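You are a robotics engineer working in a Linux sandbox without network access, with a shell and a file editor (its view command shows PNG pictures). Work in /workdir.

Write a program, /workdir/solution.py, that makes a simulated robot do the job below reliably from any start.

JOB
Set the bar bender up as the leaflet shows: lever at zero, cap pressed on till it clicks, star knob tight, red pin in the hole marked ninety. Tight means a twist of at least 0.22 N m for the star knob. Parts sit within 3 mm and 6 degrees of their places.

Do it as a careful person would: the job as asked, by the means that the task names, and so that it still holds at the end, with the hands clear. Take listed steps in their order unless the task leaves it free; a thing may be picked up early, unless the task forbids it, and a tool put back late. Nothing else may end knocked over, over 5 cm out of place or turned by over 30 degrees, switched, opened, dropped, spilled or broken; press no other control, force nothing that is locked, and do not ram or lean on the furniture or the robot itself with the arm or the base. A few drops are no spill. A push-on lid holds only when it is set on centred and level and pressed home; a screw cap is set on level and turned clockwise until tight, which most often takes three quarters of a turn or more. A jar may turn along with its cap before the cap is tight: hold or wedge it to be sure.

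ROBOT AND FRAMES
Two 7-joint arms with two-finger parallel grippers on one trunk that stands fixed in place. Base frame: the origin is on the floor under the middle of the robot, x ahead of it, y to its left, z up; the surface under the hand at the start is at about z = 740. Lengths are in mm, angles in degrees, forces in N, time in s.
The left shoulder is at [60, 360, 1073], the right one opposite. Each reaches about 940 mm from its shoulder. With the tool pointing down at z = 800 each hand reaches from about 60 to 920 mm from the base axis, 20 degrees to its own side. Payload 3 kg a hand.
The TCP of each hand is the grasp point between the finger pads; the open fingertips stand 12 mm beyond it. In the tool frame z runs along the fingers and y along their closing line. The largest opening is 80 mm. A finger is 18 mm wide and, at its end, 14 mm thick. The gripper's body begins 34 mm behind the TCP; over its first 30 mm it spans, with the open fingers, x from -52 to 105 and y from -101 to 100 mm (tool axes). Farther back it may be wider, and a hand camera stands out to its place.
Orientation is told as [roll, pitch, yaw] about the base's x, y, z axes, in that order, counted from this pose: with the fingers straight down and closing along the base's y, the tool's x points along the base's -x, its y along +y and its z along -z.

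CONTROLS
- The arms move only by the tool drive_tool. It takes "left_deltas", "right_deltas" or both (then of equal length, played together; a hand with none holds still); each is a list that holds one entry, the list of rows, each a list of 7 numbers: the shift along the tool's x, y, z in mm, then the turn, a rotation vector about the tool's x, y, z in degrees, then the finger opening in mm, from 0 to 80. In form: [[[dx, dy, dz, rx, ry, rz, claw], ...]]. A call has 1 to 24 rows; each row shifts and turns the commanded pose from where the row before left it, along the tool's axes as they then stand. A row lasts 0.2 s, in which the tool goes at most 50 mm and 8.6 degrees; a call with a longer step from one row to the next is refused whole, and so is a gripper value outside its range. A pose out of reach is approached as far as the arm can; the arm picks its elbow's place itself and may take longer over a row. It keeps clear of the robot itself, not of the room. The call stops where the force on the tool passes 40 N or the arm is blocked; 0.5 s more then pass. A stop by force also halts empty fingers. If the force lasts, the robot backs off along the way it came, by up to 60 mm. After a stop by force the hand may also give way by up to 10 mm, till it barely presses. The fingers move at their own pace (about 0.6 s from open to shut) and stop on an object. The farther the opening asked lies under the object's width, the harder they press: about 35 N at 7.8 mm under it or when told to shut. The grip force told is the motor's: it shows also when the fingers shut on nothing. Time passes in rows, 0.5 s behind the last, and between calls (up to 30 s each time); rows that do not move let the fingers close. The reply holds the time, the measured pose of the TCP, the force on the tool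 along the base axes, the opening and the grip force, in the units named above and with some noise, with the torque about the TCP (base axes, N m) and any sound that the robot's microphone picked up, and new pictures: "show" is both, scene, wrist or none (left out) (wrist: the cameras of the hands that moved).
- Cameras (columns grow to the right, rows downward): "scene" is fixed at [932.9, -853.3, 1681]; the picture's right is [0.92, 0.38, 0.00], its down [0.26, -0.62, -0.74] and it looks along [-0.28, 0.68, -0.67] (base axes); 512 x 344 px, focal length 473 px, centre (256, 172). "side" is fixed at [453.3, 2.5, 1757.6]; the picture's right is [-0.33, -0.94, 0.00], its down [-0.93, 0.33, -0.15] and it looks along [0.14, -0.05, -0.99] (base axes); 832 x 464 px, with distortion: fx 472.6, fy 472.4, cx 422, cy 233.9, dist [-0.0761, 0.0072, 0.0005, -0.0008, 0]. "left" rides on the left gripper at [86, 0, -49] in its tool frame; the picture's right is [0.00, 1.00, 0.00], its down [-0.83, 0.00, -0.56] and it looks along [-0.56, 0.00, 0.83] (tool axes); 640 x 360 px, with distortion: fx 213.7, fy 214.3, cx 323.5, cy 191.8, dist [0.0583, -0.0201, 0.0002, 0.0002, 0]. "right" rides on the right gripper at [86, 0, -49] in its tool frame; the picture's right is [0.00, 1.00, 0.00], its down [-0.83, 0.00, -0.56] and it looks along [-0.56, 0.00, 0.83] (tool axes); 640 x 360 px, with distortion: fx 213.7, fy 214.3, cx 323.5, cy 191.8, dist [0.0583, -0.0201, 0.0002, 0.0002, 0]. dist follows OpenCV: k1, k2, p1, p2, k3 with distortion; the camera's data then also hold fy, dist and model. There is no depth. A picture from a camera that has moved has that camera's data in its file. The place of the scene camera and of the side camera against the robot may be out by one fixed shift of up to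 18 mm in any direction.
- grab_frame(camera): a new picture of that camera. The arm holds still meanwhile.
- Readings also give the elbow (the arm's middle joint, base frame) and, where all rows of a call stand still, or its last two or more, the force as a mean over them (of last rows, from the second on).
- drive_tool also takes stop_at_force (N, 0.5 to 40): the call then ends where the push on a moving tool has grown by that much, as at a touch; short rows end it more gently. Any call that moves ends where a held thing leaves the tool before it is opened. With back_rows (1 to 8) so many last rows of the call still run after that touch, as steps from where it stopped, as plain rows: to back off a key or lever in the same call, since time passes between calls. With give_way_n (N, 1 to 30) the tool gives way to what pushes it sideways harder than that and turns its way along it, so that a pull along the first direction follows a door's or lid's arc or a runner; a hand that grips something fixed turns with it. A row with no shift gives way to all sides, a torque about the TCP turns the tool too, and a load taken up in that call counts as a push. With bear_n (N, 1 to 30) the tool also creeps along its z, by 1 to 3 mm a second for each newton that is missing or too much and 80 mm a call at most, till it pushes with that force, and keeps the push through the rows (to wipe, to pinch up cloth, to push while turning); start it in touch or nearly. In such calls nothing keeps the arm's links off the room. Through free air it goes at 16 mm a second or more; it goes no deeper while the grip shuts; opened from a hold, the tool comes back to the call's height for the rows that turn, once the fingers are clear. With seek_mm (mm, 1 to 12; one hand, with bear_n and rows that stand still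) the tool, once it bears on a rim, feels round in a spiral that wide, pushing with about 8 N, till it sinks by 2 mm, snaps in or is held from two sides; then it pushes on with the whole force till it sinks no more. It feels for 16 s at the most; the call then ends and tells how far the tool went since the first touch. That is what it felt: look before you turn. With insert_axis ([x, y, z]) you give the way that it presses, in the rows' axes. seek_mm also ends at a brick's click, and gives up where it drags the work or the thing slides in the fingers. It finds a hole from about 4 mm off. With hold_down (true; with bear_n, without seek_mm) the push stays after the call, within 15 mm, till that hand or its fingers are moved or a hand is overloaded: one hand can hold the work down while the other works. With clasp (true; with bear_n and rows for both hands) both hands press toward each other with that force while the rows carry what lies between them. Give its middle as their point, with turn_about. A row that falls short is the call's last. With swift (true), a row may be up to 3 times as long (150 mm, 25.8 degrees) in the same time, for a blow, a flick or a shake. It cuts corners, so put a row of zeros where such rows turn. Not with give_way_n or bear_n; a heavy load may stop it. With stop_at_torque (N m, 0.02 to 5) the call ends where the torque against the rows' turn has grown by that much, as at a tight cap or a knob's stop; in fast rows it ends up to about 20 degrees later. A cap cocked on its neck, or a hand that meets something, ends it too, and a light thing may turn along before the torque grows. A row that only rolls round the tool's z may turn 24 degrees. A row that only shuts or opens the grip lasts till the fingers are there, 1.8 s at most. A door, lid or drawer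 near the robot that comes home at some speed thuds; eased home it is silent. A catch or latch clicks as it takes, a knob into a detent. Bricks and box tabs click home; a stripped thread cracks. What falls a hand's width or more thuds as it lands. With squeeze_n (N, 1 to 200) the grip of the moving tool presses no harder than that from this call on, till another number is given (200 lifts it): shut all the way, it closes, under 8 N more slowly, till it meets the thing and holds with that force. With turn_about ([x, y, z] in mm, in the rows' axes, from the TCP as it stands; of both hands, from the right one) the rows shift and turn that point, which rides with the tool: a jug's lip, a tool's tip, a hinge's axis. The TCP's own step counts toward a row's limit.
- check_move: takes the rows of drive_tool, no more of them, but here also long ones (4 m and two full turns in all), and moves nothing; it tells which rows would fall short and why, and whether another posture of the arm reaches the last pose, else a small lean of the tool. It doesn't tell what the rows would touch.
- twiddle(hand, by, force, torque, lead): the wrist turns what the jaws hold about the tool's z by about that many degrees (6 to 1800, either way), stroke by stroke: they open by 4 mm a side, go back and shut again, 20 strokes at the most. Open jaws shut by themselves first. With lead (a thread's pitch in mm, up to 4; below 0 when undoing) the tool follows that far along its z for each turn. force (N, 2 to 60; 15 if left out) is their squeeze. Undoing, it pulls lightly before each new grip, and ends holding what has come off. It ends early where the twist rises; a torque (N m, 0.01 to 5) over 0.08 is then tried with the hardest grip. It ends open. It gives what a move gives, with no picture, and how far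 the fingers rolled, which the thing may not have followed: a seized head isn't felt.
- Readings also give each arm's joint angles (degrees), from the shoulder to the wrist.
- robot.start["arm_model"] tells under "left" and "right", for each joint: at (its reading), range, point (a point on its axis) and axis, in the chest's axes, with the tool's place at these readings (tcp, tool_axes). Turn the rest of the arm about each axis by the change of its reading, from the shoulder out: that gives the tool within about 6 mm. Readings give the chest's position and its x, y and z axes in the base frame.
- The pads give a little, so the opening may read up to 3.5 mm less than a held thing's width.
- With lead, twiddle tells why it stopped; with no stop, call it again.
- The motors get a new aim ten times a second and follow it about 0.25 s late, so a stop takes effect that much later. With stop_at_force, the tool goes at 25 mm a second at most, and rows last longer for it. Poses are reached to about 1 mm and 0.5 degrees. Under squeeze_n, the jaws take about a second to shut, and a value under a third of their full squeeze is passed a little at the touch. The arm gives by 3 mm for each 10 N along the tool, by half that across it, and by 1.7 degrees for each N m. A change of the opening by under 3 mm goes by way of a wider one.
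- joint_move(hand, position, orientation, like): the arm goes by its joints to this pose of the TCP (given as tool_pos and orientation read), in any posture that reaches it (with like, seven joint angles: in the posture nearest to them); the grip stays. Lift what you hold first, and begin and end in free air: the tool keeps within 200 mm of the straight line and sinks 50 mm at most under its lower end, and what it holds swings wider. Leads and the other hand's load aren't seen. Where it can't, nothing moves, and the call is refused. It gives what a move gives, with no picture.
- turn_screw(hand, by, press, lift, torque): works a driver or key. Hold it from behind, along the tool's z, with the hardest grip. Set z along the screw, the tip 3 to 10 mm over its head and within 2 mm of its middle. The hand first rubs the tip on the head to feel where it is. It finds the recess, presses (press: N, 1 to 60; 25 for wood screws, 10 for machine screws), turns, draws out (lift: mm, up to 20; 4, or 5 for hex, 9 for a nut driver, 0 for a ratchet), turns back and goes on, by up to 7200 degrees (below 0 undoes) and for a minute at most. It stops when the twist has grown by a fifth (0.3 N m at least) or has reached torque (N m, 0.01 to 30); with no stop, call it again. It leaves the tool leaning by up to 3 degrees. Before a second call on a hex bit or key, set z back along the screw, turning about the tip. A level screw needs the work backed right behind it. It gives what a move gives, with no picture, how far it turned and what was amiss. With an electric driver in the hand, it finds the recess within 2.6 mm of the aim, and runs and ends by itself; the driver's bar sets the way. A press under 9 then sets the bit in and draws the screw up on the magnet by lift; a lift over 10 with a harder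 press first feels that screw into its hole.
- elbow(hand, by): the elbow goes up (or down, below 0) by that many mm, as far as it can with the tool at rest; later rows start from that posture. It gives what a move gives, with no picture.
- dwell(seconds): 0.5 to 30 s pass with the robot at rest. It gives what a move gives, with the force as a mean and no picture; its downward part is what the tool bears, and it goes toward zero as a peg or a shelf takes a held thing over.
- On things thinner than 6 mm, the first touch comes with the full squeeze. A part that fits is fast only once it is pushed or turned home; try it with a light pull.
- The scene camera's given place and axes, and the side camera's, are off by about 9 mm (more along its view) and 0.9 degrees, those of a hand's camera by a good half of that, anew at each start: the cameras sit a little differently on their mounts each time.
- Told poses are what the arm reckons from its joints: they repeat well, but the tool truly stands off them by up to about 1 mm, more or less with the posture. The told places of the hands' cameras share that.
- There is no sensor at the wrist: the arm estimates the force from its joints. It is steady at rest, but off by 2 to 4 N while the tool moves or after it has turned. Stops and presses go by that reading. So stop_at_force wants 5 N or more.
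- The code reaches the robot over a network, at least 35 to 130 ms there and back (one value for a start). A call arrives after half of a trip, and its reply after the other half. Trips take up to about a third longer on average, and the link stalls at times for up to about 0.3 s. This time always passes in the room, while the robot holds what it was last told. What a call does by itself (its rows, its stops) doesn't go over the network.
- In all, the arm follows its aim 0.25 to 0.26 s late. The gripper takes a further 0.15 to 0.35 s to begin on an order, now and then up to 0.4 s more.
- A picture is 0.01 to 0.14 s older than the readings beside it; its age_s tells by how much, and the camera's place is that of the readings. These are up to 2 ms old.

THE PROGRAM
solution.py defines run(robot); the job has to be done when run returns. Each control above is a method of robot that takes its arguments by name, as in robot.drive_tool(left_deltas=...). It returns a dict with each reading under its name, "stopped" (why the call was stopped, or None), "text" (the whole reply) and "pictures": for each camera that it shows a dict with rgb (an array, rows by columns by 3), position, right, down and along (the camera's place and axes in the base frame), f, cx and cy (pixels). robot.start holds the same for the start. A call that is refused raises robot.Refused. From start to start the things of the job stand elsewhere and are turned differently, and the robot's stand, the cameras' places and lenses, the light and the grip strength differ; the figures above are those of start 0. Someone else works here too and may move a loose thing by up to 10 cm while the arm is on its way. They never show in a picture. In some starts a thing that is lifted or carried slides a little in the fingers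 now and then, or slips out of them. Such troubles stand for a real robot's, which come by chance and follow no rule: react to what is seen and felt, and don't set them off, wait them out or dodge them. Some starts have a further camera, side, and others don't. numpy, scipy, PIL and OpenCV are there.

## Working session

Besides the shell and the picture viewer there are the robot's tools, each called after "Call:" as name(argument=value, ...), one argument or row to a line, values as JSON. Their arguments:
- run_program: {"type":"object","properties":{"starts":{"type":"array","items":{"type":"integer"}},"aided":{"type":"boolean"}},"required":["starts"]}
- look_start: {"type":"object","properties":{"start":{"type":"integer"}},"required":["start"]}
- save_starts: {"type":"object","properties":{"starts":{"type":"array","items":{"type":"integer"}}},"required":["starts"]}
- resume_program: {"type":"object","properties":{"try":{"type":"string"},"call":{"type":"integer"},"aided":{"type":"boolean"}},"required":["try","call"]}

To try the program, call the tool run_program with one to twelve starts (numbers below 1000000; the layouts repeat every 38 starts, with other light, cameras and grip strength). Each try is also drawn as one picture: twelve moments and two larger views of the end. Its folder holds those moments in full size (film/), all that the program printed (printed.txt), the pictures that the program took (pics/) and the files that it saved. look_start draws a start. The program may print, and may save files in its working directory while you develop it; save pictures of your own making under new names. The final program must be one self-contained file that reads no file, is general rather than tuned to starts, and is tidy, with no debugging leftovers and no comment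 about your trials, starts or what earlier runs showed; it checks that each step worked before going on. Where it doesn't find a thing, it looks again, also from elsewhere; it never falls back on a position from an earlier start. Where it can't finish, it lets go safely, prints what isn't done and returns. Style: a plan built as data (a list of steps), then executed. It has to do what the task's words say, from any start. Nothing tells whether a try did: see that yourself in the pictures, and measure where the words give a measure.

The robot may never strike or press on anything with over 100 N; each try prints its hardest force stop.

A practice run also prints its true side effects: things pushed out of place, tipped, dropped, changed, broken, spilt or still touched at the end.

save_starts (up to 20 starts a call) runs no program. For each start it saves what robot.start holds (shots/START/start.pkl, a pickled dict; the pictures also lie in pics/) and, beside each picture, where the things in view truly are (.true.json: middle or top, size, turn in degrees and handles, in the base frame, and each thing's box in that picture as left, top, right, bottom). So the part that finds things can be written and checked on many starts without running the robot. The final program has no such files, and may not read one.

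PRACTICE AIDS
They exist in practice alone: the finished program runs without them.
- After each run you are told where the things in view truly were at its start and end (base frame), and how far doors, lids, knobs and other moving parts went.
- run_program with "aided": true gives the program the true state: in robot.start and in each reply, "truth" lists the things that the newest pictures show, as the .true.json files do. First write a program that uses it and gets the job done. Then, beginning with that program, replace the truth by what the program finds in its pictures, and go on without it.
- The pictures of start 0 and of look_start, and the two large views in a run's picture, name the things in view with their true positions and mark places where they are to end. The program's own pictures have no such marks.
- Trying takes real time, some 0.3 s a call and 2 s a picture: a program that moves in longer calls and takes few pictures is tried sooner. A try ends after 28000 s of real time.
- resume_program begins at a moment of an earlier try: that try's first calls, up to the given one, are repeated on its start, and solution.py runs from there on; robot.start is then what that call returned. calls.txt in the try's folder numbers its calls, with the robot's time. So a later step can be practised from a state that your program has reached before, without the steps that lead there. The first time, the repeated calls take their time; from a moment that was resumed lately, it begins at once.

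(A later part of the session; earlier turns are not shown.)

```bash
cd /workdir && ls . src dev runs && wc -l src/* && cat src/10_geometry.py src/20_things.py
```

```text
.:
build.sh
dev
pics
runs
shots
solution.py
src
start0
summ.py
v

dev:
ba0.pkl
ba0.py
ba1.py
ba2.py
base.py
calls.py
cam.py
e1.py
e2.py
e3.py
fix.pkl
hooks.py
hs.py
sol.py
src_v1
t1.py
t10.py
t11.py
t2.py
t3.py
t4.py
t5.py
t6.py
t7.py
t8.py
t9.py
x1.py

runs:
002_start1
003_start0
004_start0
005_start3
006_start3
007_start3
008_start3
009_start3
010_start3
011_start3
012_start3
013_start3
014_start3

src:
10_geometry.py
20_things.py
30_vision.py
40_arm.py
50_bench.py
60_job.py
  239 src/10_geometry.py
  141 src/20_things.py
  325 src/30_vision.py
  155 src/40_arm.py
  267 src/50_bench.py
  217 src/60_job.py
 1344 total
"""Sets up the bar bender as its leaflet shows.

The hand cameras are calibrated on the base plate. Every part is found by fitting a 3-D model
to the pictures, measured again in the fingers, lowered into its place and checked there.
Lengths are in mm and angles in degrees; poses are 4 x 4 matrices.
"""
import itertools
from dataclasses import dataclass, replace
from functools import cached_property, lru_cache
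from typing import Callable

import cv2
import numpy as np
from scipy.ndimage import gaussian_filter1d
from scipy.spatial import ConvexHull
from scipy.spatial.transform import Rotation

inv = np.linalg.inv
norm = np.linalg.norm
X, Y, Z = np.eye(3)


class Setback(Exception):
    """A step did not work out."""


# ---------------------------------------------------------------- poses

def unit(v):
    return v / np.maximum(norm(v, axis=-1, keepdims=True), 1e-9)


def pose_of(rotation, position):
    pose = np.eye(4)
    pose[:3, :3], pose[:3, 3] = rotation, position
    return pose


def shift(x=0.0, y=0.0, z=0.0):
    return pose_of(np.eye(3), (x, y, z))


def turn(x=0.0, y=0.0, z=0.0):
    """The pose that turns by this rotation vector."""
    return pose_of(cv2.Rodrigues(np.radians([x, y, z], dtype=float))[0], 0)


def apply(pose, points):
    return np.asarray(points, float) @ pose[:3, :3].T + pose[:3, 3]


def rotation_vector(pose):
    return Rotation.from_matrix(pose[:3, :3]).as_rotvec(degrees=True)


def yaw_of(pose):
    return np.degrees(np.arctan2(pose[1, 0], pose[0, 0]))


def level(pose):
    return shift(*pose[:3, 3]) @ turn(z=yaw_of(pose))


def angle_between(a, b):
    return np.degrees(np.arccos(np.clip(unit(a) @ unit(b), -1, 1)))


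def tilt_of(pose):
    return angle_between(pose[:3, 2], Z)


def nudged(pose, step):
    """The pose shifted by step[:3] and turned in place by step[3:], both in the outer axes."""
    return pose_of(turn(*step[3:])[:3, :3] @ pose[:3, :3], pose[:3, 3] + step[:3])


def step_between(a, b):
    return np.r_[b[:3, 3] - a[:3, 3], rotation_vector(b @ inv(a))]


# ---------------------------------------------------------------- shapes

COLOURS = ("red", "blue", "black", "dark", "white", "grey", "pale", "yellow", "brass", "brown", "shade", "wood")
SIDE_COLOURS = {"pale": "", "brass": "", "black": "dark"}  # shiny sides mirror what is round them


def circle(radius, x=0.0, y=0.0, corners=40):
    angles = np.arange(corners) * 2 * np.pi / corners
    return np.c_[x + radius * np.cos(angles), y + radius * np.sin(angles)]


def rectangle(length, width, x=0.0, y=0.0):
    return np.array([(1, 1), (-1, 1), (-1, -1), (1, -1)]) * (length / 2, width / 2) + (x, y)


def at_height(outline, z):
    return np.c_[outline, np.full(len(outline), float(z))]


class Solid:
    """An outline drawn up from `low` to `high`, with its lower and upper edges rounded off by `bevels`."""

    def __init__(self, outline, low, high, colour=None, bevels=(0, 0), place=np.eye(4)):
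        outline = np.asarray(outline, float)
        inward = unit(outline.mean(0) - outline)
        rings = []
        for z, bevel, way in ((low, bevels[0], -1), (high, bevels[1], 1)):
            for angle in np.radians((0, 30, 60, 90) if bevel else (0,))[::way]:
                rings.append(at_height(outline + inward * bevel * (1 - np.cos(angle)),
                                       z - way * bevel * (1 - np.sin(angle))))
        self.rings, self.axis = apply(place, rings), place[:3, 2]
        self.corners = self.rings.reshape(-1, 3)
        self.planes = np.unique(ConvexHull(self.corners).equations.round(3), axis=0)
        self.middle = self.corners.mean(0)
        self.radius = norm(self.corners - self.middle, axis=1).max()
        self.colour = colour

    def lines(self):
        """Yields the edges as: start, end, and the normals of the two faces that meet there."""
        ahead = np.roll(self.rings, -1, 1)
        sides = unit(np.cross((ahead - self.rings)[:-1], np.diff(self.rings, axis=0)))
        top = np.broadcast_to(self.axis, sides[:1].shape)
        faces = np.concatenate([-top, sides, top])
        for k, ring in enumerate(self.rings):
            yield from zip(ring, ahead[k], faces[k], faces[k + 1])
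        for k, side in enumerate(sides):
            yield from zip(self.rings[k], self.rings[k + 1], np.roll(side, 1, 0), side)

    def surface(self, spacing):
        """Points strewn over the surface, with their normals."""
        ends = [np.broadcast_to(ring.mean(0), ring.shape)[None] for ring in self.rings[[0, -1]]]
        rings = np.concatenate([ends[0], self.rings, ends[1]])
        ahead = np.roll(rings, -1, 1)
        triangles = np.concatenate([np.stack([rings[:-1], ahead[:-1], ahead[1:]], 2),
                                    np.stack([rings[:-1], ahead[1:], rings[1:]], 2)]).reshape(-1, 3, 3)
        normals = np.cross(triangles[:, 1] - triangles[:, 0], triangles[:, 2] - triangles[:, 0])
        area = np.cumsum(norm(normals, axis=1)) / 2
        chosen = np.searchsorted(area, np.arange(spacing ** 2 / 2, area[-1], spacing ** 2))
        mix = np.random.default_rng(0).dirichlet((1, 1, 1), len(chosen))
        return np.einsum("ij,ijk->ik", mix, triangles[chosen]), unit(normals[chosen])

    def distances(self, points):
        """About how far outside the solid the points are."""
        return (points @ self.planes[:, :3].T + self.planes[:, 3]).max(1)

    def hides(self, points, eye, skin=0.1):
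        """Which of the points lie behind or inside this solid, grown by `skin`, seen from the eye."""
        start = points @ self.planes[:, :3].T + self.planes[:, 3] - skin
        slope = (eye - points) @ self.planes[:, :3].T
        crossing = -start / np.where(np.abs(slope) < 1e-9, 1e-9, slope)
        return np.where(slope < 0, crossing, 0).max(1) < np.where(slope >= 0, crossing, 1).min(1)


@dataclass
class Mark:
    """A label or the mouth of a hole on a level face of a shape's first solid, which looks up or down."""
    outline: np.ndarray
    z: float
    colour: str = None
    facing: int = 1

    def lines(self):
        ring = at_height(self.outline, self.z)
        for start, end in zip(ring, np.roll(ring, -1, 0)):
            yield start, end, self.facing * Z, self.facing * Z

    def covers(self, points):
        low, high = self.outline.min(0) - 1, self.outline.max(0) + 1
        return (np.abs(points[:, 2] - self.z) < 0.5) & ((points[:, :2] > low) & (points[:, :2] < high)).all(1)

    def surface(self, _spacing):
        rim = self.outline[::len(self.outline) // 4]
        return at_height((rim + self.outline.mean(0)) / 2, self.z), np.tile(self.facing * Z, (len(rim), 1))


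def bore(radius, height, x=0.0, y=0.0, colour="shade"):
    mouth = circle(radius, x, y, 32)
    return [Mark(mouth, height, colour), Mark(mouth, 0, colour, -1)]


class Shape:
    """Solids and marks, sampled into the edge points and coloured points that a camera may see."""

    def __init__(self, solids, marks=(), spacing=2.5):
        self.solids = solids
        self.corners = np.vstack([solid.corners for solid in solids])
        shown = [(index, solid) for index, solid in enumerate(solids) if solid.colour]
        edges, spots = [], []
        for owner, source in shown + [(0, mark) for mark in marks]:
            for start, end, one, other in source.lines():
                count = max(1, round(norm(end - start) / spacing))
                sharp = isinstance(source, Mark) or one @ other < 0.5
                edges += [[*(start + (end - start) * (k + 0.5) / count), *(end - start) / count,
                           *one, *other, sharp, owner] for k in range(count)]
            if source.colour:
                points, normals = source.surface(1.6 * spacing)
                colours = np.where(np.abs(normals[:, 2]) < 0.9, SIDE_COLOURS.get(source.colour, source.colour),
                                   source.colour)
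                bare = ~np.any([colours == "", *(mark.covers(points) for mark in marks if mark is not source)], 0)
                spots += [[*point, *normal, COLOURS.index(colour), owner]
                          for point, normal, colour in zip(points[bare], normals[bare], colours[bare])]
        self.edges, self.spots = np.array(edges), np.array(spots)

    def heights(self, pose):
        """The lowest and the highest z of the shape in this pose."""
        heights = apply(pose, self.corners)[:, 2]
        return heights.min(), heights.max()

    def _unhidden(self, rows, pose, view):
        eye = apply(inv(pose), view.eye)
        seen = view.shows(apply(pose, rows[:, :3]), self)
        for index, solid in enumerate(self.solids):
            others = rows[:, -1] != index
            seen[others] &= ~solid.hides(rows[others, :3], eye)
        return rows[seen]

    def seen_edges(self, pose, view):
        """Middles and spans, in the shape's own frame, of the bits of edge that the view shows."""
        sight = unit(apply(inv(pose), view.eye) - self.edges[:, :3])
        one, other = ((sight * self.edges[:, k:k + 3]).sum(1) for k in (6, 9))
        outline = (one > 0) != (other > 0)
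        crease = (self.edges[:, 12] > 0) & (np.minimum(one, other) > 0.15)
        edges = self._unhidden(self.edges[outline | crease], pose, view)
        return edges[:, :3], edges[:, 3:6]

    def seen_spots(self, pose, view):
        """The points that the view shows, their colours, and which share they are of those facing it."""
        sight = unit(apply(inv(pose), view.eye) - self.spots[:, :3])
        facing = self.spots[(sight * self.spots[:, 3:6]).sum(1) > 0.3]
        spots = self._unhidden(facing, pose, view)
        return spots[:, :3], spots[:, 6].astype(int), len(spots) / max(1, len(facing))


def box(x, y, z, colour=None, place=np.eye(4)):
    """A solid that spans the three ranges."""
    outline = rectangle(abs(x[1] - x[0]), abs(y[1] - y[0]), np.mean(x), np.mean(y))
    return Solid(outline, *z, colour, place=place)


# ---------------------------------------------------------------- the things of the job

TABLE_Z = 740.0
PLATE_THICKNESS = 16.0
HOLE_90 = (66.9, 20.7)

PLATE = Shape(
    [box((-95, 115), (-135, 115), (-PLATE_THICKNESS, 0), "grey"),
     Solid(circle(7.7, corners=16), 0, 44.5), Solid(circle(4, corners=12), 44.5, 58),
     *(Solid(circle(4, x, -43.1, 12), 0, 22) for x in (-46.2, -70.2)),
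     *(Solid(circle(7.5, x, y, 8), 0, 5) for x in (-81, 101) for y in (-121, 101))],
    [*(Mark(rectangle(15.3, 26.2, x, y), 0.4, "white") for x, y in ((89.25, 27.3), (82.35, -43.7), (43.85, 82.4))),
     *(Mark(rectangle(15.3, 16, x, -115.1), 0.4, "yellow") for x in (-22, 22)),
     *(Mark(circle(5.1, x, y, 16), 0, "shade") for x, y in (HOLE_90, (61.8, -32.8), (32.8, 61.9))),
     Mark(rectangle(16.2, 75.4, -70.1, 40.1), 0.4, "white")],
    spacing=5)

LEVER = Shape(
    [Solid([(-22, -12), (-12, -22), (62, -22), (85, -10), (85, 10), (62, 22), (-12, 22), (-22, 12)], 0, 10, "black"),
     box((70, 160), (-10, 10), (0, 10), "black"),
     Solid(circle(12), 151, 235, "red", (2, 4), shift(z=12) @ turn(y=90)),
     Solid(circle(5, 46.5, 0, 20), 10, 45, "pale", (0, 0.8))],
    bore(8.3, 10, colour=None), spacing=4)
ROLLER = Shape([Solid(circle(18, corners=48), 0, 26, "brass", (1, 1))], bore(5.4, 26))
ROLL = Shape([Solid(circle(25, corners=56), 0, 26, "pale", (1.2, 1.2))], bore(8.3, 26), spacing=3)
WASHER = Shape([Solid(circle(16), 0, 9, "pale")], bore(8.3, 9, colour=None), spacing=2)
CAP = Shape([Solid(circle(10.8), 0, 14.8, "yellow", (0, 1.2))], bore(5.5, 0, colour=None)[1:], spacing=1.5)
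STAR = circle(19.7 - 1.7 * np.cos(6 * np.arange(72) * np.pi / 36), corners=72)
KNOB = Shape([Solid(STAR, 16, 28, "black", (1.5, 1.5)), Solid(circle(11.8, corners=32), 0, 16, "black")])
BLOCK = Shape([box((-14, 14), (-24, 24), (0, 36), "blue")], bore(4.4, 36, 0, 12) + bore(4.4, 36, 0, -12), spacing=3)
PIN = Shape([Solid(circle(10.5), 29, 56, "red", (3.6, 4)), Solid(circle(4.6, corners=20), 0, 29, "pale")], spacing=2)
HOLDER = Shape([box((-25, 25), (-25, 25), (0, 30), "brown")], bore(5.5, 30)[:1], spacing=4)
LEAFLET_LEAN = turn(y=-63)
LEAFLET = Shape([box((0, 297), (-210, 210), (-0.4, 0), "grey", LEAFLET_LEAN),
                 box((0, 297), (-210, 210), (-8, -1), place=LEAFLET_LEAN)], spacing=12)


@dataclass
class Fixture:
    """A large thing that stays where it is, with the patches of colour that tell it from above."""
    name: str
    shape: Shape
    pattern: list
    yaws: range
    middle: tuple = (0, 0)
    flips: tuple = (0,)


BASE = Fixture("base plate", PLATE,
               [("grey", rectangle(200, 240, 10, -10)), *(("grey", rectangle(20, 230, x, -10)) for x in (-85, 105)),
                *(("grey", rectangle(190, 20, 10, y)) for y in (-125, 105)),
                *(("wood", rectangle(14, 230, x, -10)) for x in (-108, 128)),
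                *(("wood", rectangle(190, 14, 10, y)) for y in (-150, 130))],
               range(-90, 90, 4), (10, -10), (0, 180))
SHEET = Fixture("leaflet", LEAFLET,
                [*(("grey", rectangle(40, 130, 24, y)) for y in (-135, 0, 135)), ("wood", rectangle(14, 410, -10)),
                 *(("wood", rectangle(20, 22, 8, y)) for y in (-232, 232))], range(-45, 46, 3))


@dataclass
class Rest:
    """A way to lie on the table, and a spot of the thing, of this colour and radius, that shows then."""
    attitude: np.ndarray
    cue: tuple
    colour: str
    size: float
    yaws: range = range(1)
    slide: tuple = ()


@dataclass(eq=False)
class Thing:
    """A loose thing. A part of the bender also tells how it is held and where it belongs."""
    name: str
    shape: Shape
    rests: list                 # upright first, then as it may lie after a fall
    pinch: tuple = None         # where the middle of the pads goes
    grips: tuple = ()           # the hand's yaws against the part, each with the width between the pads
    seat: np.ndarray = None     # its pose on its carrier
    carrier: "Thing" = None     # the plate, if none is named
    alike: range = range(1)     # turns that leave it as good as the same
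    entry: float = 0.0          # height over its seat at which the close fit begins
    proud: float = 0.0          # height over its seat at which it rests till it is pressed or screwed home
    seek: float = 4.0           # how widely it may be rubbed round to find the fit
    steady: float = 45.0        # greatest tilt from which it settles upright

    def resting(self, attitude):
        return shift(z=-self.shape.heights(attitude)[0]) @ attitude


UPRIGHT, ON_ITS_SIDE, UPSIDE_DOWN = np.eye(4), turn(y=90), turn(y=180)
ROUND = range(0, 360, 10)
HALF_TURN, FULL_TURN = range(0, 180, 15), range(0, 360, 15)
FACING_THE_ROBOT = range(90, 270, 15)


def grips(yaws, width):
    return tuple((yaw, width) for yaw in yaws)


BENDING_LEVER = Thing(
    "bending lever", LEVER, [Rest(UPRIGHT, (193, 0, 14), "red", 12, range(0, 360, 5), tuple(range(-40, 41, 8)))],
    (46.5, 0, 33), grips((90, 270), 10), turn(z=-90), entry=44.5, seek=0)
LEVER_HANDLE = replace(BENDING_LEVER, pinch=(185, 0, 13), grips=grips((0, 180), 24))
COUNTER_ROLLER = Thing(
    "counter roller", ROLLER,
    [Rest(UPRIGHT, (0, 0, 26), "shade", 5), Rest(ON_ITS_SIDE, (0, 0, 13), "yellow", 14, FACING_THE_ROBOT)],
    (0, 0, 16), grips(ROUND, 36), shift(46.5, 0, 10), BENDING_LEVER, ROUND, entry=35)
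RETAINING_CAP = Thing(
    "retaining cap", CAP,
    [Rest(UPRIGHT, (0, 0, 8), "yellow", 11), Rest(UPSIDE_DOWN, (0, 0, 7), "yellow", 11),
     Rest(ON_ITS_SIDE, (0, 0, 7.5), "yellow", 10, FULL_TURN)],
    (0, 0, 9), grips(ROUND, 22), shift(46.5, 0, 36), BENDING_LEVER, ROUND, entry=9, proud=1)
FORMING_ROLL = Thing(
    "forming roll", ROLL,
    [Rest(UPRIGHT, (0, 0, 26), "shade", 8), Rest(ON_ITS_SIDE, (0, 0, 13), "pale", 18, FACING_THE_ROBOT)],
    (0, 0, 17), grips(ROUND, 50), shift(z=10), alike=ROUND, entry=34.5)
NYLON_WASHER = Thing(
    "nylon washer", WASHER,
    [Rest(UPRIGHT, (0, 0, 7), "white", 16), Rest(ON_ITS_SIDE, (0, 0, 4.5), "white", 10, FACING_THE_ROBOT)],
    (0, 0, 4.5), grips(ROUND, 32), shift(z=36), alike=ROUND, entry=8.5)
STAR_KNOB = Thing(
    "star knob", KNOB,
    [Rest(UPRIGHT, (0, 0, 21), "black", 16, range(0, 60, 10)), Rest(UPSIDE_DOWN, (0, 0, 16), "black", 16, range(0, 60, 10)),
     Rest(ON_ITS_SIDE @ turn(z=30), (0, 0, 17), "black", 16, FULL_TURN),
     Rest(turn(y=63) @ turn(z=30), (0, 0, 17), "black", 16, FULL_TURN)],
    (0, 0, 22), grips(ROUND, 39), shift(z=45), alike=ROUND, entry=13, proud=7.3, steady=28)
STOP_BLOCK = Thing(
    "stop block", BLOCK,
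    [Rest(UPRIGHT, (0, 0, 20), "blue", 16, HALF_TURN), Rest(ON_ITS_SIDE, (0, 0, 18), "blue", 16, FACING_THE_ROBOT),
     Rest(ON_ITS_SIDE @ turn(z=90), (0, 0, 18), "blue", 16, FACING_THE_ROBOT)],
    (0, 0, 26), grips((90, 270), 28) + grips((0, 180), 48), shift(-58.2, -43.1) @ turn(z=90),
    alike=range(0, 360, 180), entry=22, steady=30)
ANGLE_PIN = Thing(
    "angle pin", PIN, [Rest(UPRIGHT, (0, 0, 43), "red", 11), Rest(turn(y=84), (0, 0, 43), "red", 11, FULL_TURN)],
    (0, 0, 44), grips(ROUND, 22), shift(*HOLE_90, -PLATE_THICKNESS), alike=ROUND, entry=16, steady=4)
PIN_BLOCK = Thing("pin block", HOLDER, [Rest(UPRIGHT, (0, 0, 30), "shade", 5, range(0, 90, 10))])
THINGS = (BENDING_LEVER, STOP_BLOCK, PIN_BLOCK, FORMING_ROLL, COUNTER_ROLLER, STAR_KNOB, NYLON_WASHER,
          RETAINING_CAP, ANGLE_PIN)
```

```bash
cd /workdir && cat src/30_vision.py
```

```text
# ---------------------------------------------------------------- pictures

CAMERA_MOUNT = shift(86, 0, -49) @ turn(y=-34.22) @ turn(z=90)
GAMMA = 1.8
CONTRASTS = np.array([(0.25, 0.5, 0.25), (1.5, -1.5, 0), (0, -1, 1)])  # brightness, red and blue against green


def finger_solids(opening, spare=0.0):
    """Both fingers in the tool frame: the pad, the slanted neck and the root of each."""
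    solids = []
    for side in (0, 180):
        place = turn(z=side) @ shift(y=opening / 2) @ pose_of(np.c_[Y, Z, X], 0)
        solids += [Solid(rectangle(14 + 2 * spare, 18 + 2 * spare, 7, 3), -9 - spare, 9 + spare, place=place),
                   Solid([(8 - spare, -6), (13 - spare, -34), (27 + spare, -34), (27 + spare, -20), (14 + spare, -2)],
                         -10.5 - spare, 10.5 + spare, place=place)]
    return solids


def ramp(value, zero, one):
    return np.clip((value - zero) / (one - zero), 0, 1)


class View:
    """A hand camera's picture, placed by the tool's pose and the camera's mount."""

    def __init__(self, picture, tool, mount, opening):
        self.focal = np.array([picture["f"], picture.get("fy", picture["f"])])
        self.centre = np.array([picture["cx"], picture["cy"]])
        self.distortion = np.array(picture.get("dist", np.zeros(5)), float)
        self.rgb = np.asarray(picture["rgb"], np.float32)
        self.size = np.array(self.rgb.shape[1::-1])
        self.light = (self.rgb + 20) ** GAMMA
        self.tool, self.mount = tool, mount
        self.fingers = finger_solids(opening, spare=1.5)
        self.set_scene([])

    def set_scene(self, placed):
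        """Takes note of the shapes, each with its pose, that may stand in the way."""
        self.screens = [(None, inv(self.tool), finger, 0.0) for finger in self.fingers]
        self.screens += [(shape, inv(pose), solid, -1.2) for shape, pose in placed for solid in shape.solids]
        self.bounds = np.array([[*apply(inv(frame), solid.middle), solid.radius] for _, frame, solid, _ in self.screens])

    @property
    def eye(self):
        return apply(self.tool, self.mount[:3, 3])

    @cached_property
    def colours(self):
        """How much each pixel has of each of COLOURS, judged against the wood; last, if it is free of the fingers."""
        red, green, blue = np.log(cv2.GaussianBlur(self.rgb, (0, 0), 0.8) + 8).transpose(2, 0, 1)
        light, warm, cold = green, red - green, blue - green
        wood = (np.abs(warm - 0.2) < 0.15) & (np.abs(cold + 0.5) < 0.23)
        if wood.sum() > 2000:
            light, warm, cold = (plane - np.median(plane[wood]) for plane in (light, warm, cold))
        else:
            light, warm, cold = light - np.median(light), warm - 0.2, cold + 0.42
        neutral = ramp(cold, 0.12, 0.24) * ramp(warm, 0.0, -0.08) * ramp(warm, -0.38, -0.3)
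        dark = ramp(light, -0.55, -1.15)
        planes = {
            "red": ramp(warm, 0.2, 0.45),
            "blue": ramp(warm, -0.26, -0.36),
            "black": np.maximum(dark * ramp(cold, -0.15, 0.1) * ramp(abs(warm), 0.35, 0.25), neutral * ramp(light, 0.5, -0.4)),
            "dark": dark,
            "white": neutral * ramp(light, -0.6, 0),
            "grey": neutral * ramp(light, -1.0, -0.6),
            "pale": neutral * ramp(light, -1.4, -0.9),
            "yellow": ramp(cold, -0.1, -0.3) * ramp(light, -0.8, -0.4) * ramp(warm, 0.3, 0.2),
            "brass": np.maximum(ramp(cold, 0.1, -0.1) * ramp(warm, 0.3, 0.2), ramp(self.rgb[..., 0], 215, 240)),
            "brown": ramp(warm, 0, 0.05) * ramp(warm, 0.3, 0.2) * ramp(cold, -0.25, -0.15),
            "shade": ramp(light, -0.1, -0.8),
            "wood": ramp(cold, 0.22, 0.12) * ramp(warm, 0.3, 0.2),
        }
        free = np.ones(light.shape, np.float32)
        for finger in self.fingers:
            cv2.fillConvexPoly(free, cv2.convexHull(self.project(apply(self.tool, finger.corners)).astype(np.int32)), 0)
        return np.array([planes[name] * free for name in COLOURS] + [free], np.float16)

    def sample(self, points, colours):
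        """How much of these colours lies at these points; nothing where they are out of sight."""
        pixels = self.project(points)
        column, row = np.moveaxis(np.clip(pixels.round(), 0, self.size - 1).astype(int), -1, 0)
        return self.colours[colours, row, column].astype(np.float32) * self.frames(pixels)

    def fineness(self, points):
        """Pixels to the millimetre at these points."""
        return self.focal[0] / norm(points - self.eye, axis=-1)

    def project(self, points):
        camera = self.tool @ self.mount
        local = (points - camera[:3, 3]) @ camera[:3, :3]
        depth = np.maximum(local[..., 2], 1e-2)
        x, y = local[..., 0] / depth, local[..., 1] / depth
        k1, k2, p1, p2, k3 = self.distortion
        r2 = np.minimum(x * x + y * y, 3.5)
        gain = 1 + r2 * (k1 + r2 * (k2 + r2 * k3)) + 2 * np.clip(p1 * y + p2 * x, -0.1, 0.1)
        return np.stack([x * gain + p2 * r2, y * gain + p1 * r2], -1) * self.focal + self.centre

    def frames(self, pixels):
        return ((pixels > 3) & (pixels < self.size - 4)).all(-1)

    def shows(self, points, owner):
        """Which of these points of a shape are in the picture and hidden by nothing else."""
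        seen = self.frames(self.project(points))
        if not seen.any():
            return seen
        middle = points.mean(0)
        sight, offsets = self.eye - middle, self.bounds[:, :3] - middle
        passing = norm(offsets - np.clip(offsets @ sight / (sight @ sight), 0, 1)[:, None] * sight, axis=1)
        for index in np.flatnonzero(passing < self.bounds[:, 3] + norm(points - middle, axis=1).max()):
            shape, frame, solid, skin = self.screens[index]
            if shape is not owner:
                seen &= ~solid.hides(apply(frame, points), apply(frame, self.eye), skin)
        return seen

    def draw(self, middles, spans):
        """Pixels, normals and lengths that these bits of edge have in the picture."""
        pixels = self.project(middles)
        along = (self.project(middles + 0.1 * spans) - pixels) * 10
        return pixels, unit(along[:, ::-1] * (1, -1)), norm(along, axis=1)

    def snap(self, pixels, normals, reach):
        """Offset and strength of the likeliest edge within reach along each normal."""
        offsets = np.arange(-reach - 3, reach + 3.1, 0.5)
        lines = pixels[:, None] + normals[:, None] * offsets[:, None]
        sideways = (normals[:, ::-1] * (1, -1))[:, None]
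        profile = sum(cv2.remap(self.light, (lines + k * sideways).astype(np.float32), None, cv2.INTER_LINEAR,
                                borderMode=cv2.BORDER_REPLICATE) for k in (-1, 0, 1))
        contrasts = profile / profile.mean(1, keepdims=True) / GAMMA @ CONTRASTS.T
        slope = 2 * norm(gaussian_filter1d(contrasts, 1.6, axis=1, order=1, mode="nearest"), axis=2)
        before, here, after = slope[:, 5:-7], slope[:, 6:-6], slope[:, 7:-5]
        peaks = offsets[6:-6] + 0.25 * (before - after) / np.minimum(before - 2 * here + after, -1e-9)
        strength = np.where((here >= before) & (here > after), here, 0)
        best = (np.sqrt(strength) * np.exp(-0.7 * (offsets[6:-6] / reach) ** 2)).argmax(1)
        rows = np.arange(len(pixels))
        return np.clip(peaks[rows, best], -reach - 1, reach + 1), strength[rows, best]


# ---------------------------------------------------------------- fitting shapes to pictures

@dataclass
class Match:
    """Edge points of a shape paired with the edges found beside them in one view."""
    view: View
    points: np.ndarray
    found: np.ndarray
    normals: np.ndarray
    weights: np.ndarray

    def misses(self, pose):
        return ((self.view.project(apply(pose, self.points)) - self.found) * self.normals).sum(1)


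def match_edges(shape, pose, view, reach):
    points, spans = shape.seen_edges(pose, view)
    if len(points) < 5:
        return None
    pixels, normals, lengths = view.draw(apply(pose, points), spans @ pose[:3, :3].T)
    offsets, strengths = view.snap(pixels, normals, reach)
    weights = ramp(strengths, 0.015, 0.09) * np.minimum(lengths / 3, 1)
    return Match(view, points, pixels + normals * offsets[:, None], normals, weights)


def robust_solve(misses, weights, start, leeway, scale):
    """The parameters with the least misses, where gross misses count little and `leeway` is their prior spread."""
    values = np.array(start, float)
    base = misses(values)
    slopes = np.array([(misses(values + step) - base) / 0.01 for step in 0.01 * np.eye(len(values))]).T
    prior = np.diag((0.7 / np.maximum(leeway, 1e-4)) ** 2)
    change = np.zeros(len(values))
    for spread in scale * np.array([4, 2, 1.5, 1, 1, 1]):
        trust = weights / (1 + ((base + slopes @ change) / spread) ** 2) ** 2
        change = -np.linalg.solve(slopes.T * trust @ slopes + prior, slopes.T @ (trust * base) + prior @ values)
    return values + change


def fit(shape, pose, views, leeway, reaches=(6, 4, 2, 2), frame=np.eye(4)):
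    """Moves the shape, by about `leeway` along and round the frame's axes, till its edges lie on those seen."""
    def moved(by):
        return frame @ nudged(local, by)

    step, local = np.zeros(6), inv(frame) @ pose
    for reach in reaches:
        matches = [m for m in (match_edges(shape, moved(step), view, reach) for view in views) if m]
        if not matches:
            break
        step = robust_solve(lambda by: np.concatenate([m.misses(moved(by)) for m in matches]),
                            np.concatenate([m.weights for m in matches]), step, leeway, 0.5 * reach)
    return moved(step)


def colour_score(amounts, colours):
    """The mean amount of the right colour, with every colour of the shape counted about alike."""
    weights = np.bincount(colours)[colours] ** -0.7
    return amounts @ weights / weights.sum()


def rate(shape, pose, views):
    """From 0 to 1: how well the pictures bear out that the shape stands so."""
    scores, weights = [0.0], [0.01]
    for view in views:
        points, spans = shape.seen_edges(pose, view)
        spots, colours, share = shape.seen_spots(pose, view)
        if len(points) < 5 or len(spots) < 3:
            continue
        pixels, normals, lengths = view.draw(apply(pose, points), spans @ pose[:3, :3].T)
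        fineness = view.fineness(apply(pose, points))
        offsets, strengths = view.snap(pixels, normals, 2)
        support = ramp(strengths, 0.015, 0.06) * np.exp(-(offsets / (0.8 + 0.4 * fineness)) ** 2)
        colour = colour_score(view.sample(apply(pose, spots), colours), colours)
        scores.append(np.average(support, weights=lengths) * (0.2 + 0.8 * colour))
        weights.append(fineness.mean() * share ** 2)
    return np.average(scores, weights=weights)


# ---------------------------------------------------------------- finding things

FLAT = (15, 15, 0, 0, 0, 10)
PROPPED = (15, 15, 8, 12, 12, 12)
SURE = 0.38


class Chart:
    """A grid over a part of the table."""

    def __init__(self, x=(300, 1060), y=(-660, 660), cell=3.0):
        grid = np.meshgrid(np.arange(*x, cell), np.arange(*y, cell), [0.0], indexing="ij")
        self.points, self.cell = np.stack(grid, -1)[:, :, 0], cell
        self.wanted = np.ones(self.points.shape[:2], bool)

    def paint(self, views, colour, z):
        """How much of a colour the level plane at z has in each cell, and which cells were seen."""
        points = self.points + z * Z
        amount, seen = np.zeros((2, *self.wanted.shape), np.float32)
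        for view in views:
            found, free = view.sample(points, np.array([COLOURS.index(colour), -1])[:, None, None])
            weight = view.fineness(points) ** 6
            amount += weight * found
            seen += weight * free
        return amount / np.maximum(seen, 1e-9), seen > 0

    def peaks(self, scores, apart, count):
        """The cells of the highest separate peaks."""
        size = 2 * int(apart / self.cell) + 1
        highest = scores >= cv2.dilate(scores, np.ones((size, size), np.uint8))
        cells = np.argwhere(highest & self.wanted & (scores > 0.02))
        return [tuple(cell) for cell in cells[np.argsort(-scores[tuple(cells.T)])[:count]]]


def best_views(views, point, shape, count):
    showing = (view for view in sorted(views, key=lambda view: -view.fineness(point)) if view.shows(point[None], shape)[0])
    return list(itertools.islice(showing, count))


def best_of(rated):
    return max(rated, key=lambda entry: entry[0], default=(0.0, None))


def fit_nearby(shape, pose, view):
    """The best rating and pose that fits from several starts round a rough pose reach in one view."""
    found = []
    for x, y in itertools.product((0, -7, 7), repeat=2):
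        fitted = fit(shape, shift(x, y) @ pose, [view], (15, 15, 8, 0.7, 0.7, 4), (7, 5, 3, 2))
        found.append((rate(shape, fitted, [view]) * shape.seen_spots(fitted, view)[2] ** 0.25, fitted))
    return best_of(found)


def find_fixture(fixture, view, z):
    """The rating and pose of a large thing, found by the pattern of colours that it makes on the table."""
    chart, half = Chart(cell=4), 64
    painted = {colour: chart.paint([view], colour, z) for colour in {colour for colour, _ in fixture.pattern}}
    scores = np.ones((len(fixture.yaws), *chart.wanted.shape), np.float32)
    for score, yaw in zip(scores, fixture.yaws):
        for colour, patch in fixture.pattern:
            kernel = np.zeros((2 * half + 1, 2 * half + 1), np.float32)
            cells = apply(turn(z=yaw), at_height(patch - fixture.middle, 0))[:, 1::-1] / chart.cell + half
            cv2.fillConvexPoly(kernel, cells.round().astype(np.int32), 1)
            amount, seen = painted[colour]
            score *= 0.15 + 0.85 * cv2.filter2D(np.where(seen, amount, 0.6), -1, kernel / kernel.sum())
    found = []
    for cell, flip in itertools.product(chart.peaks(scores.max(0), 40, 2), fixture.flips):
        yaw = fixture.yaws[scores[(slice(None), *cell)].argmax()] + flip
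        pose = shift(*chart.points[cell][:2], z) @ turn(z=yaw) @ inv(shift(*fixture.middle))
        found.append(fit_nearby(fixture.shape, pose, view))
    return best_of(found)


def refit(shape, pose, views, likely=FLAT, possible=PROPPED, frame=np.eye(4)):
    """The rating and pose after a fit within the likely leeway, or within the possible one if that is clearly better."""
    near = fit(shape, pose, views, likely, frame=frame)
    far = fit(shape, near, views, possible, frame=frame)
    return best_of([(rate(shape, near, views), near), (rate(shape, far, views) - 0.08, far)])


def guesses(thing, rest, views, chart, z):
    """Yields scored rough poses of a thing that rests in this way at height z, from the spots of its telling colour."""
    resting = thing.resting(rest.attitude)
    cue = apply(resting, rest.cue)
    amount, _ = chart.paint(views, rest.colour, z + cue[2])
    blur = 0.6 * rest.size / chart.cell
    spots = cv2.GaussianBlur(amount, (0, 0), blur) - cv2.GaussianBlur(amount, (0, 0), 2 * blur)
    reach = np.linspace(-0.6, 0.6, 7) * rest.size
    offsets = np.array(list(itertools.product(rest.slide or reach, reach, [0.0])))
    for cell in chart.peaks(spots, rest.size, min(40, 360 // len(rest.yaws))):
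        place = shift(*chart.points[cell][:2], z)
        options = []
        for view, yaw in itertools.product(best_views(views, apply(place, cue * Z), thing.shape, 2), rest.yaws):
            pose = place @ turn(z=yaw) @ shift(*-cue[:2]) @ resting
            points, colours, share = thing.shape.seen_spots(pose, view)
            if share > 0.3:
                moves = apply(turn(z=yaw), offsets)
                scores = colour_score(view.sample(apply(pose, points) + moves[:, None], colours), colours)
                scores = scores * share ** 0.2 - 0.001 * norm(moves, axis=1)
                options.append((scores.max() * spots[cell] ** 0.5, shift(*moves[scores.argmax()]) @ pose))
        if options:
            yield best_of(options)


def sightings(thing, rest, views, chart, z):
    """Yields the ratings and poses of the likeliest guesses, fitted to the views that show them best."""
    for _, pose in sorted(guesses(thing, rest, views, chart, z), key=lambda guess: -guess[0])[:10]:
        near = best_views(views, apply(pose, rest.cue), thing.shape, 3)
        pose = fit(thing.shape, pose, near, FLAT)
        yield rate(thing.shape, pose, near), pose
```

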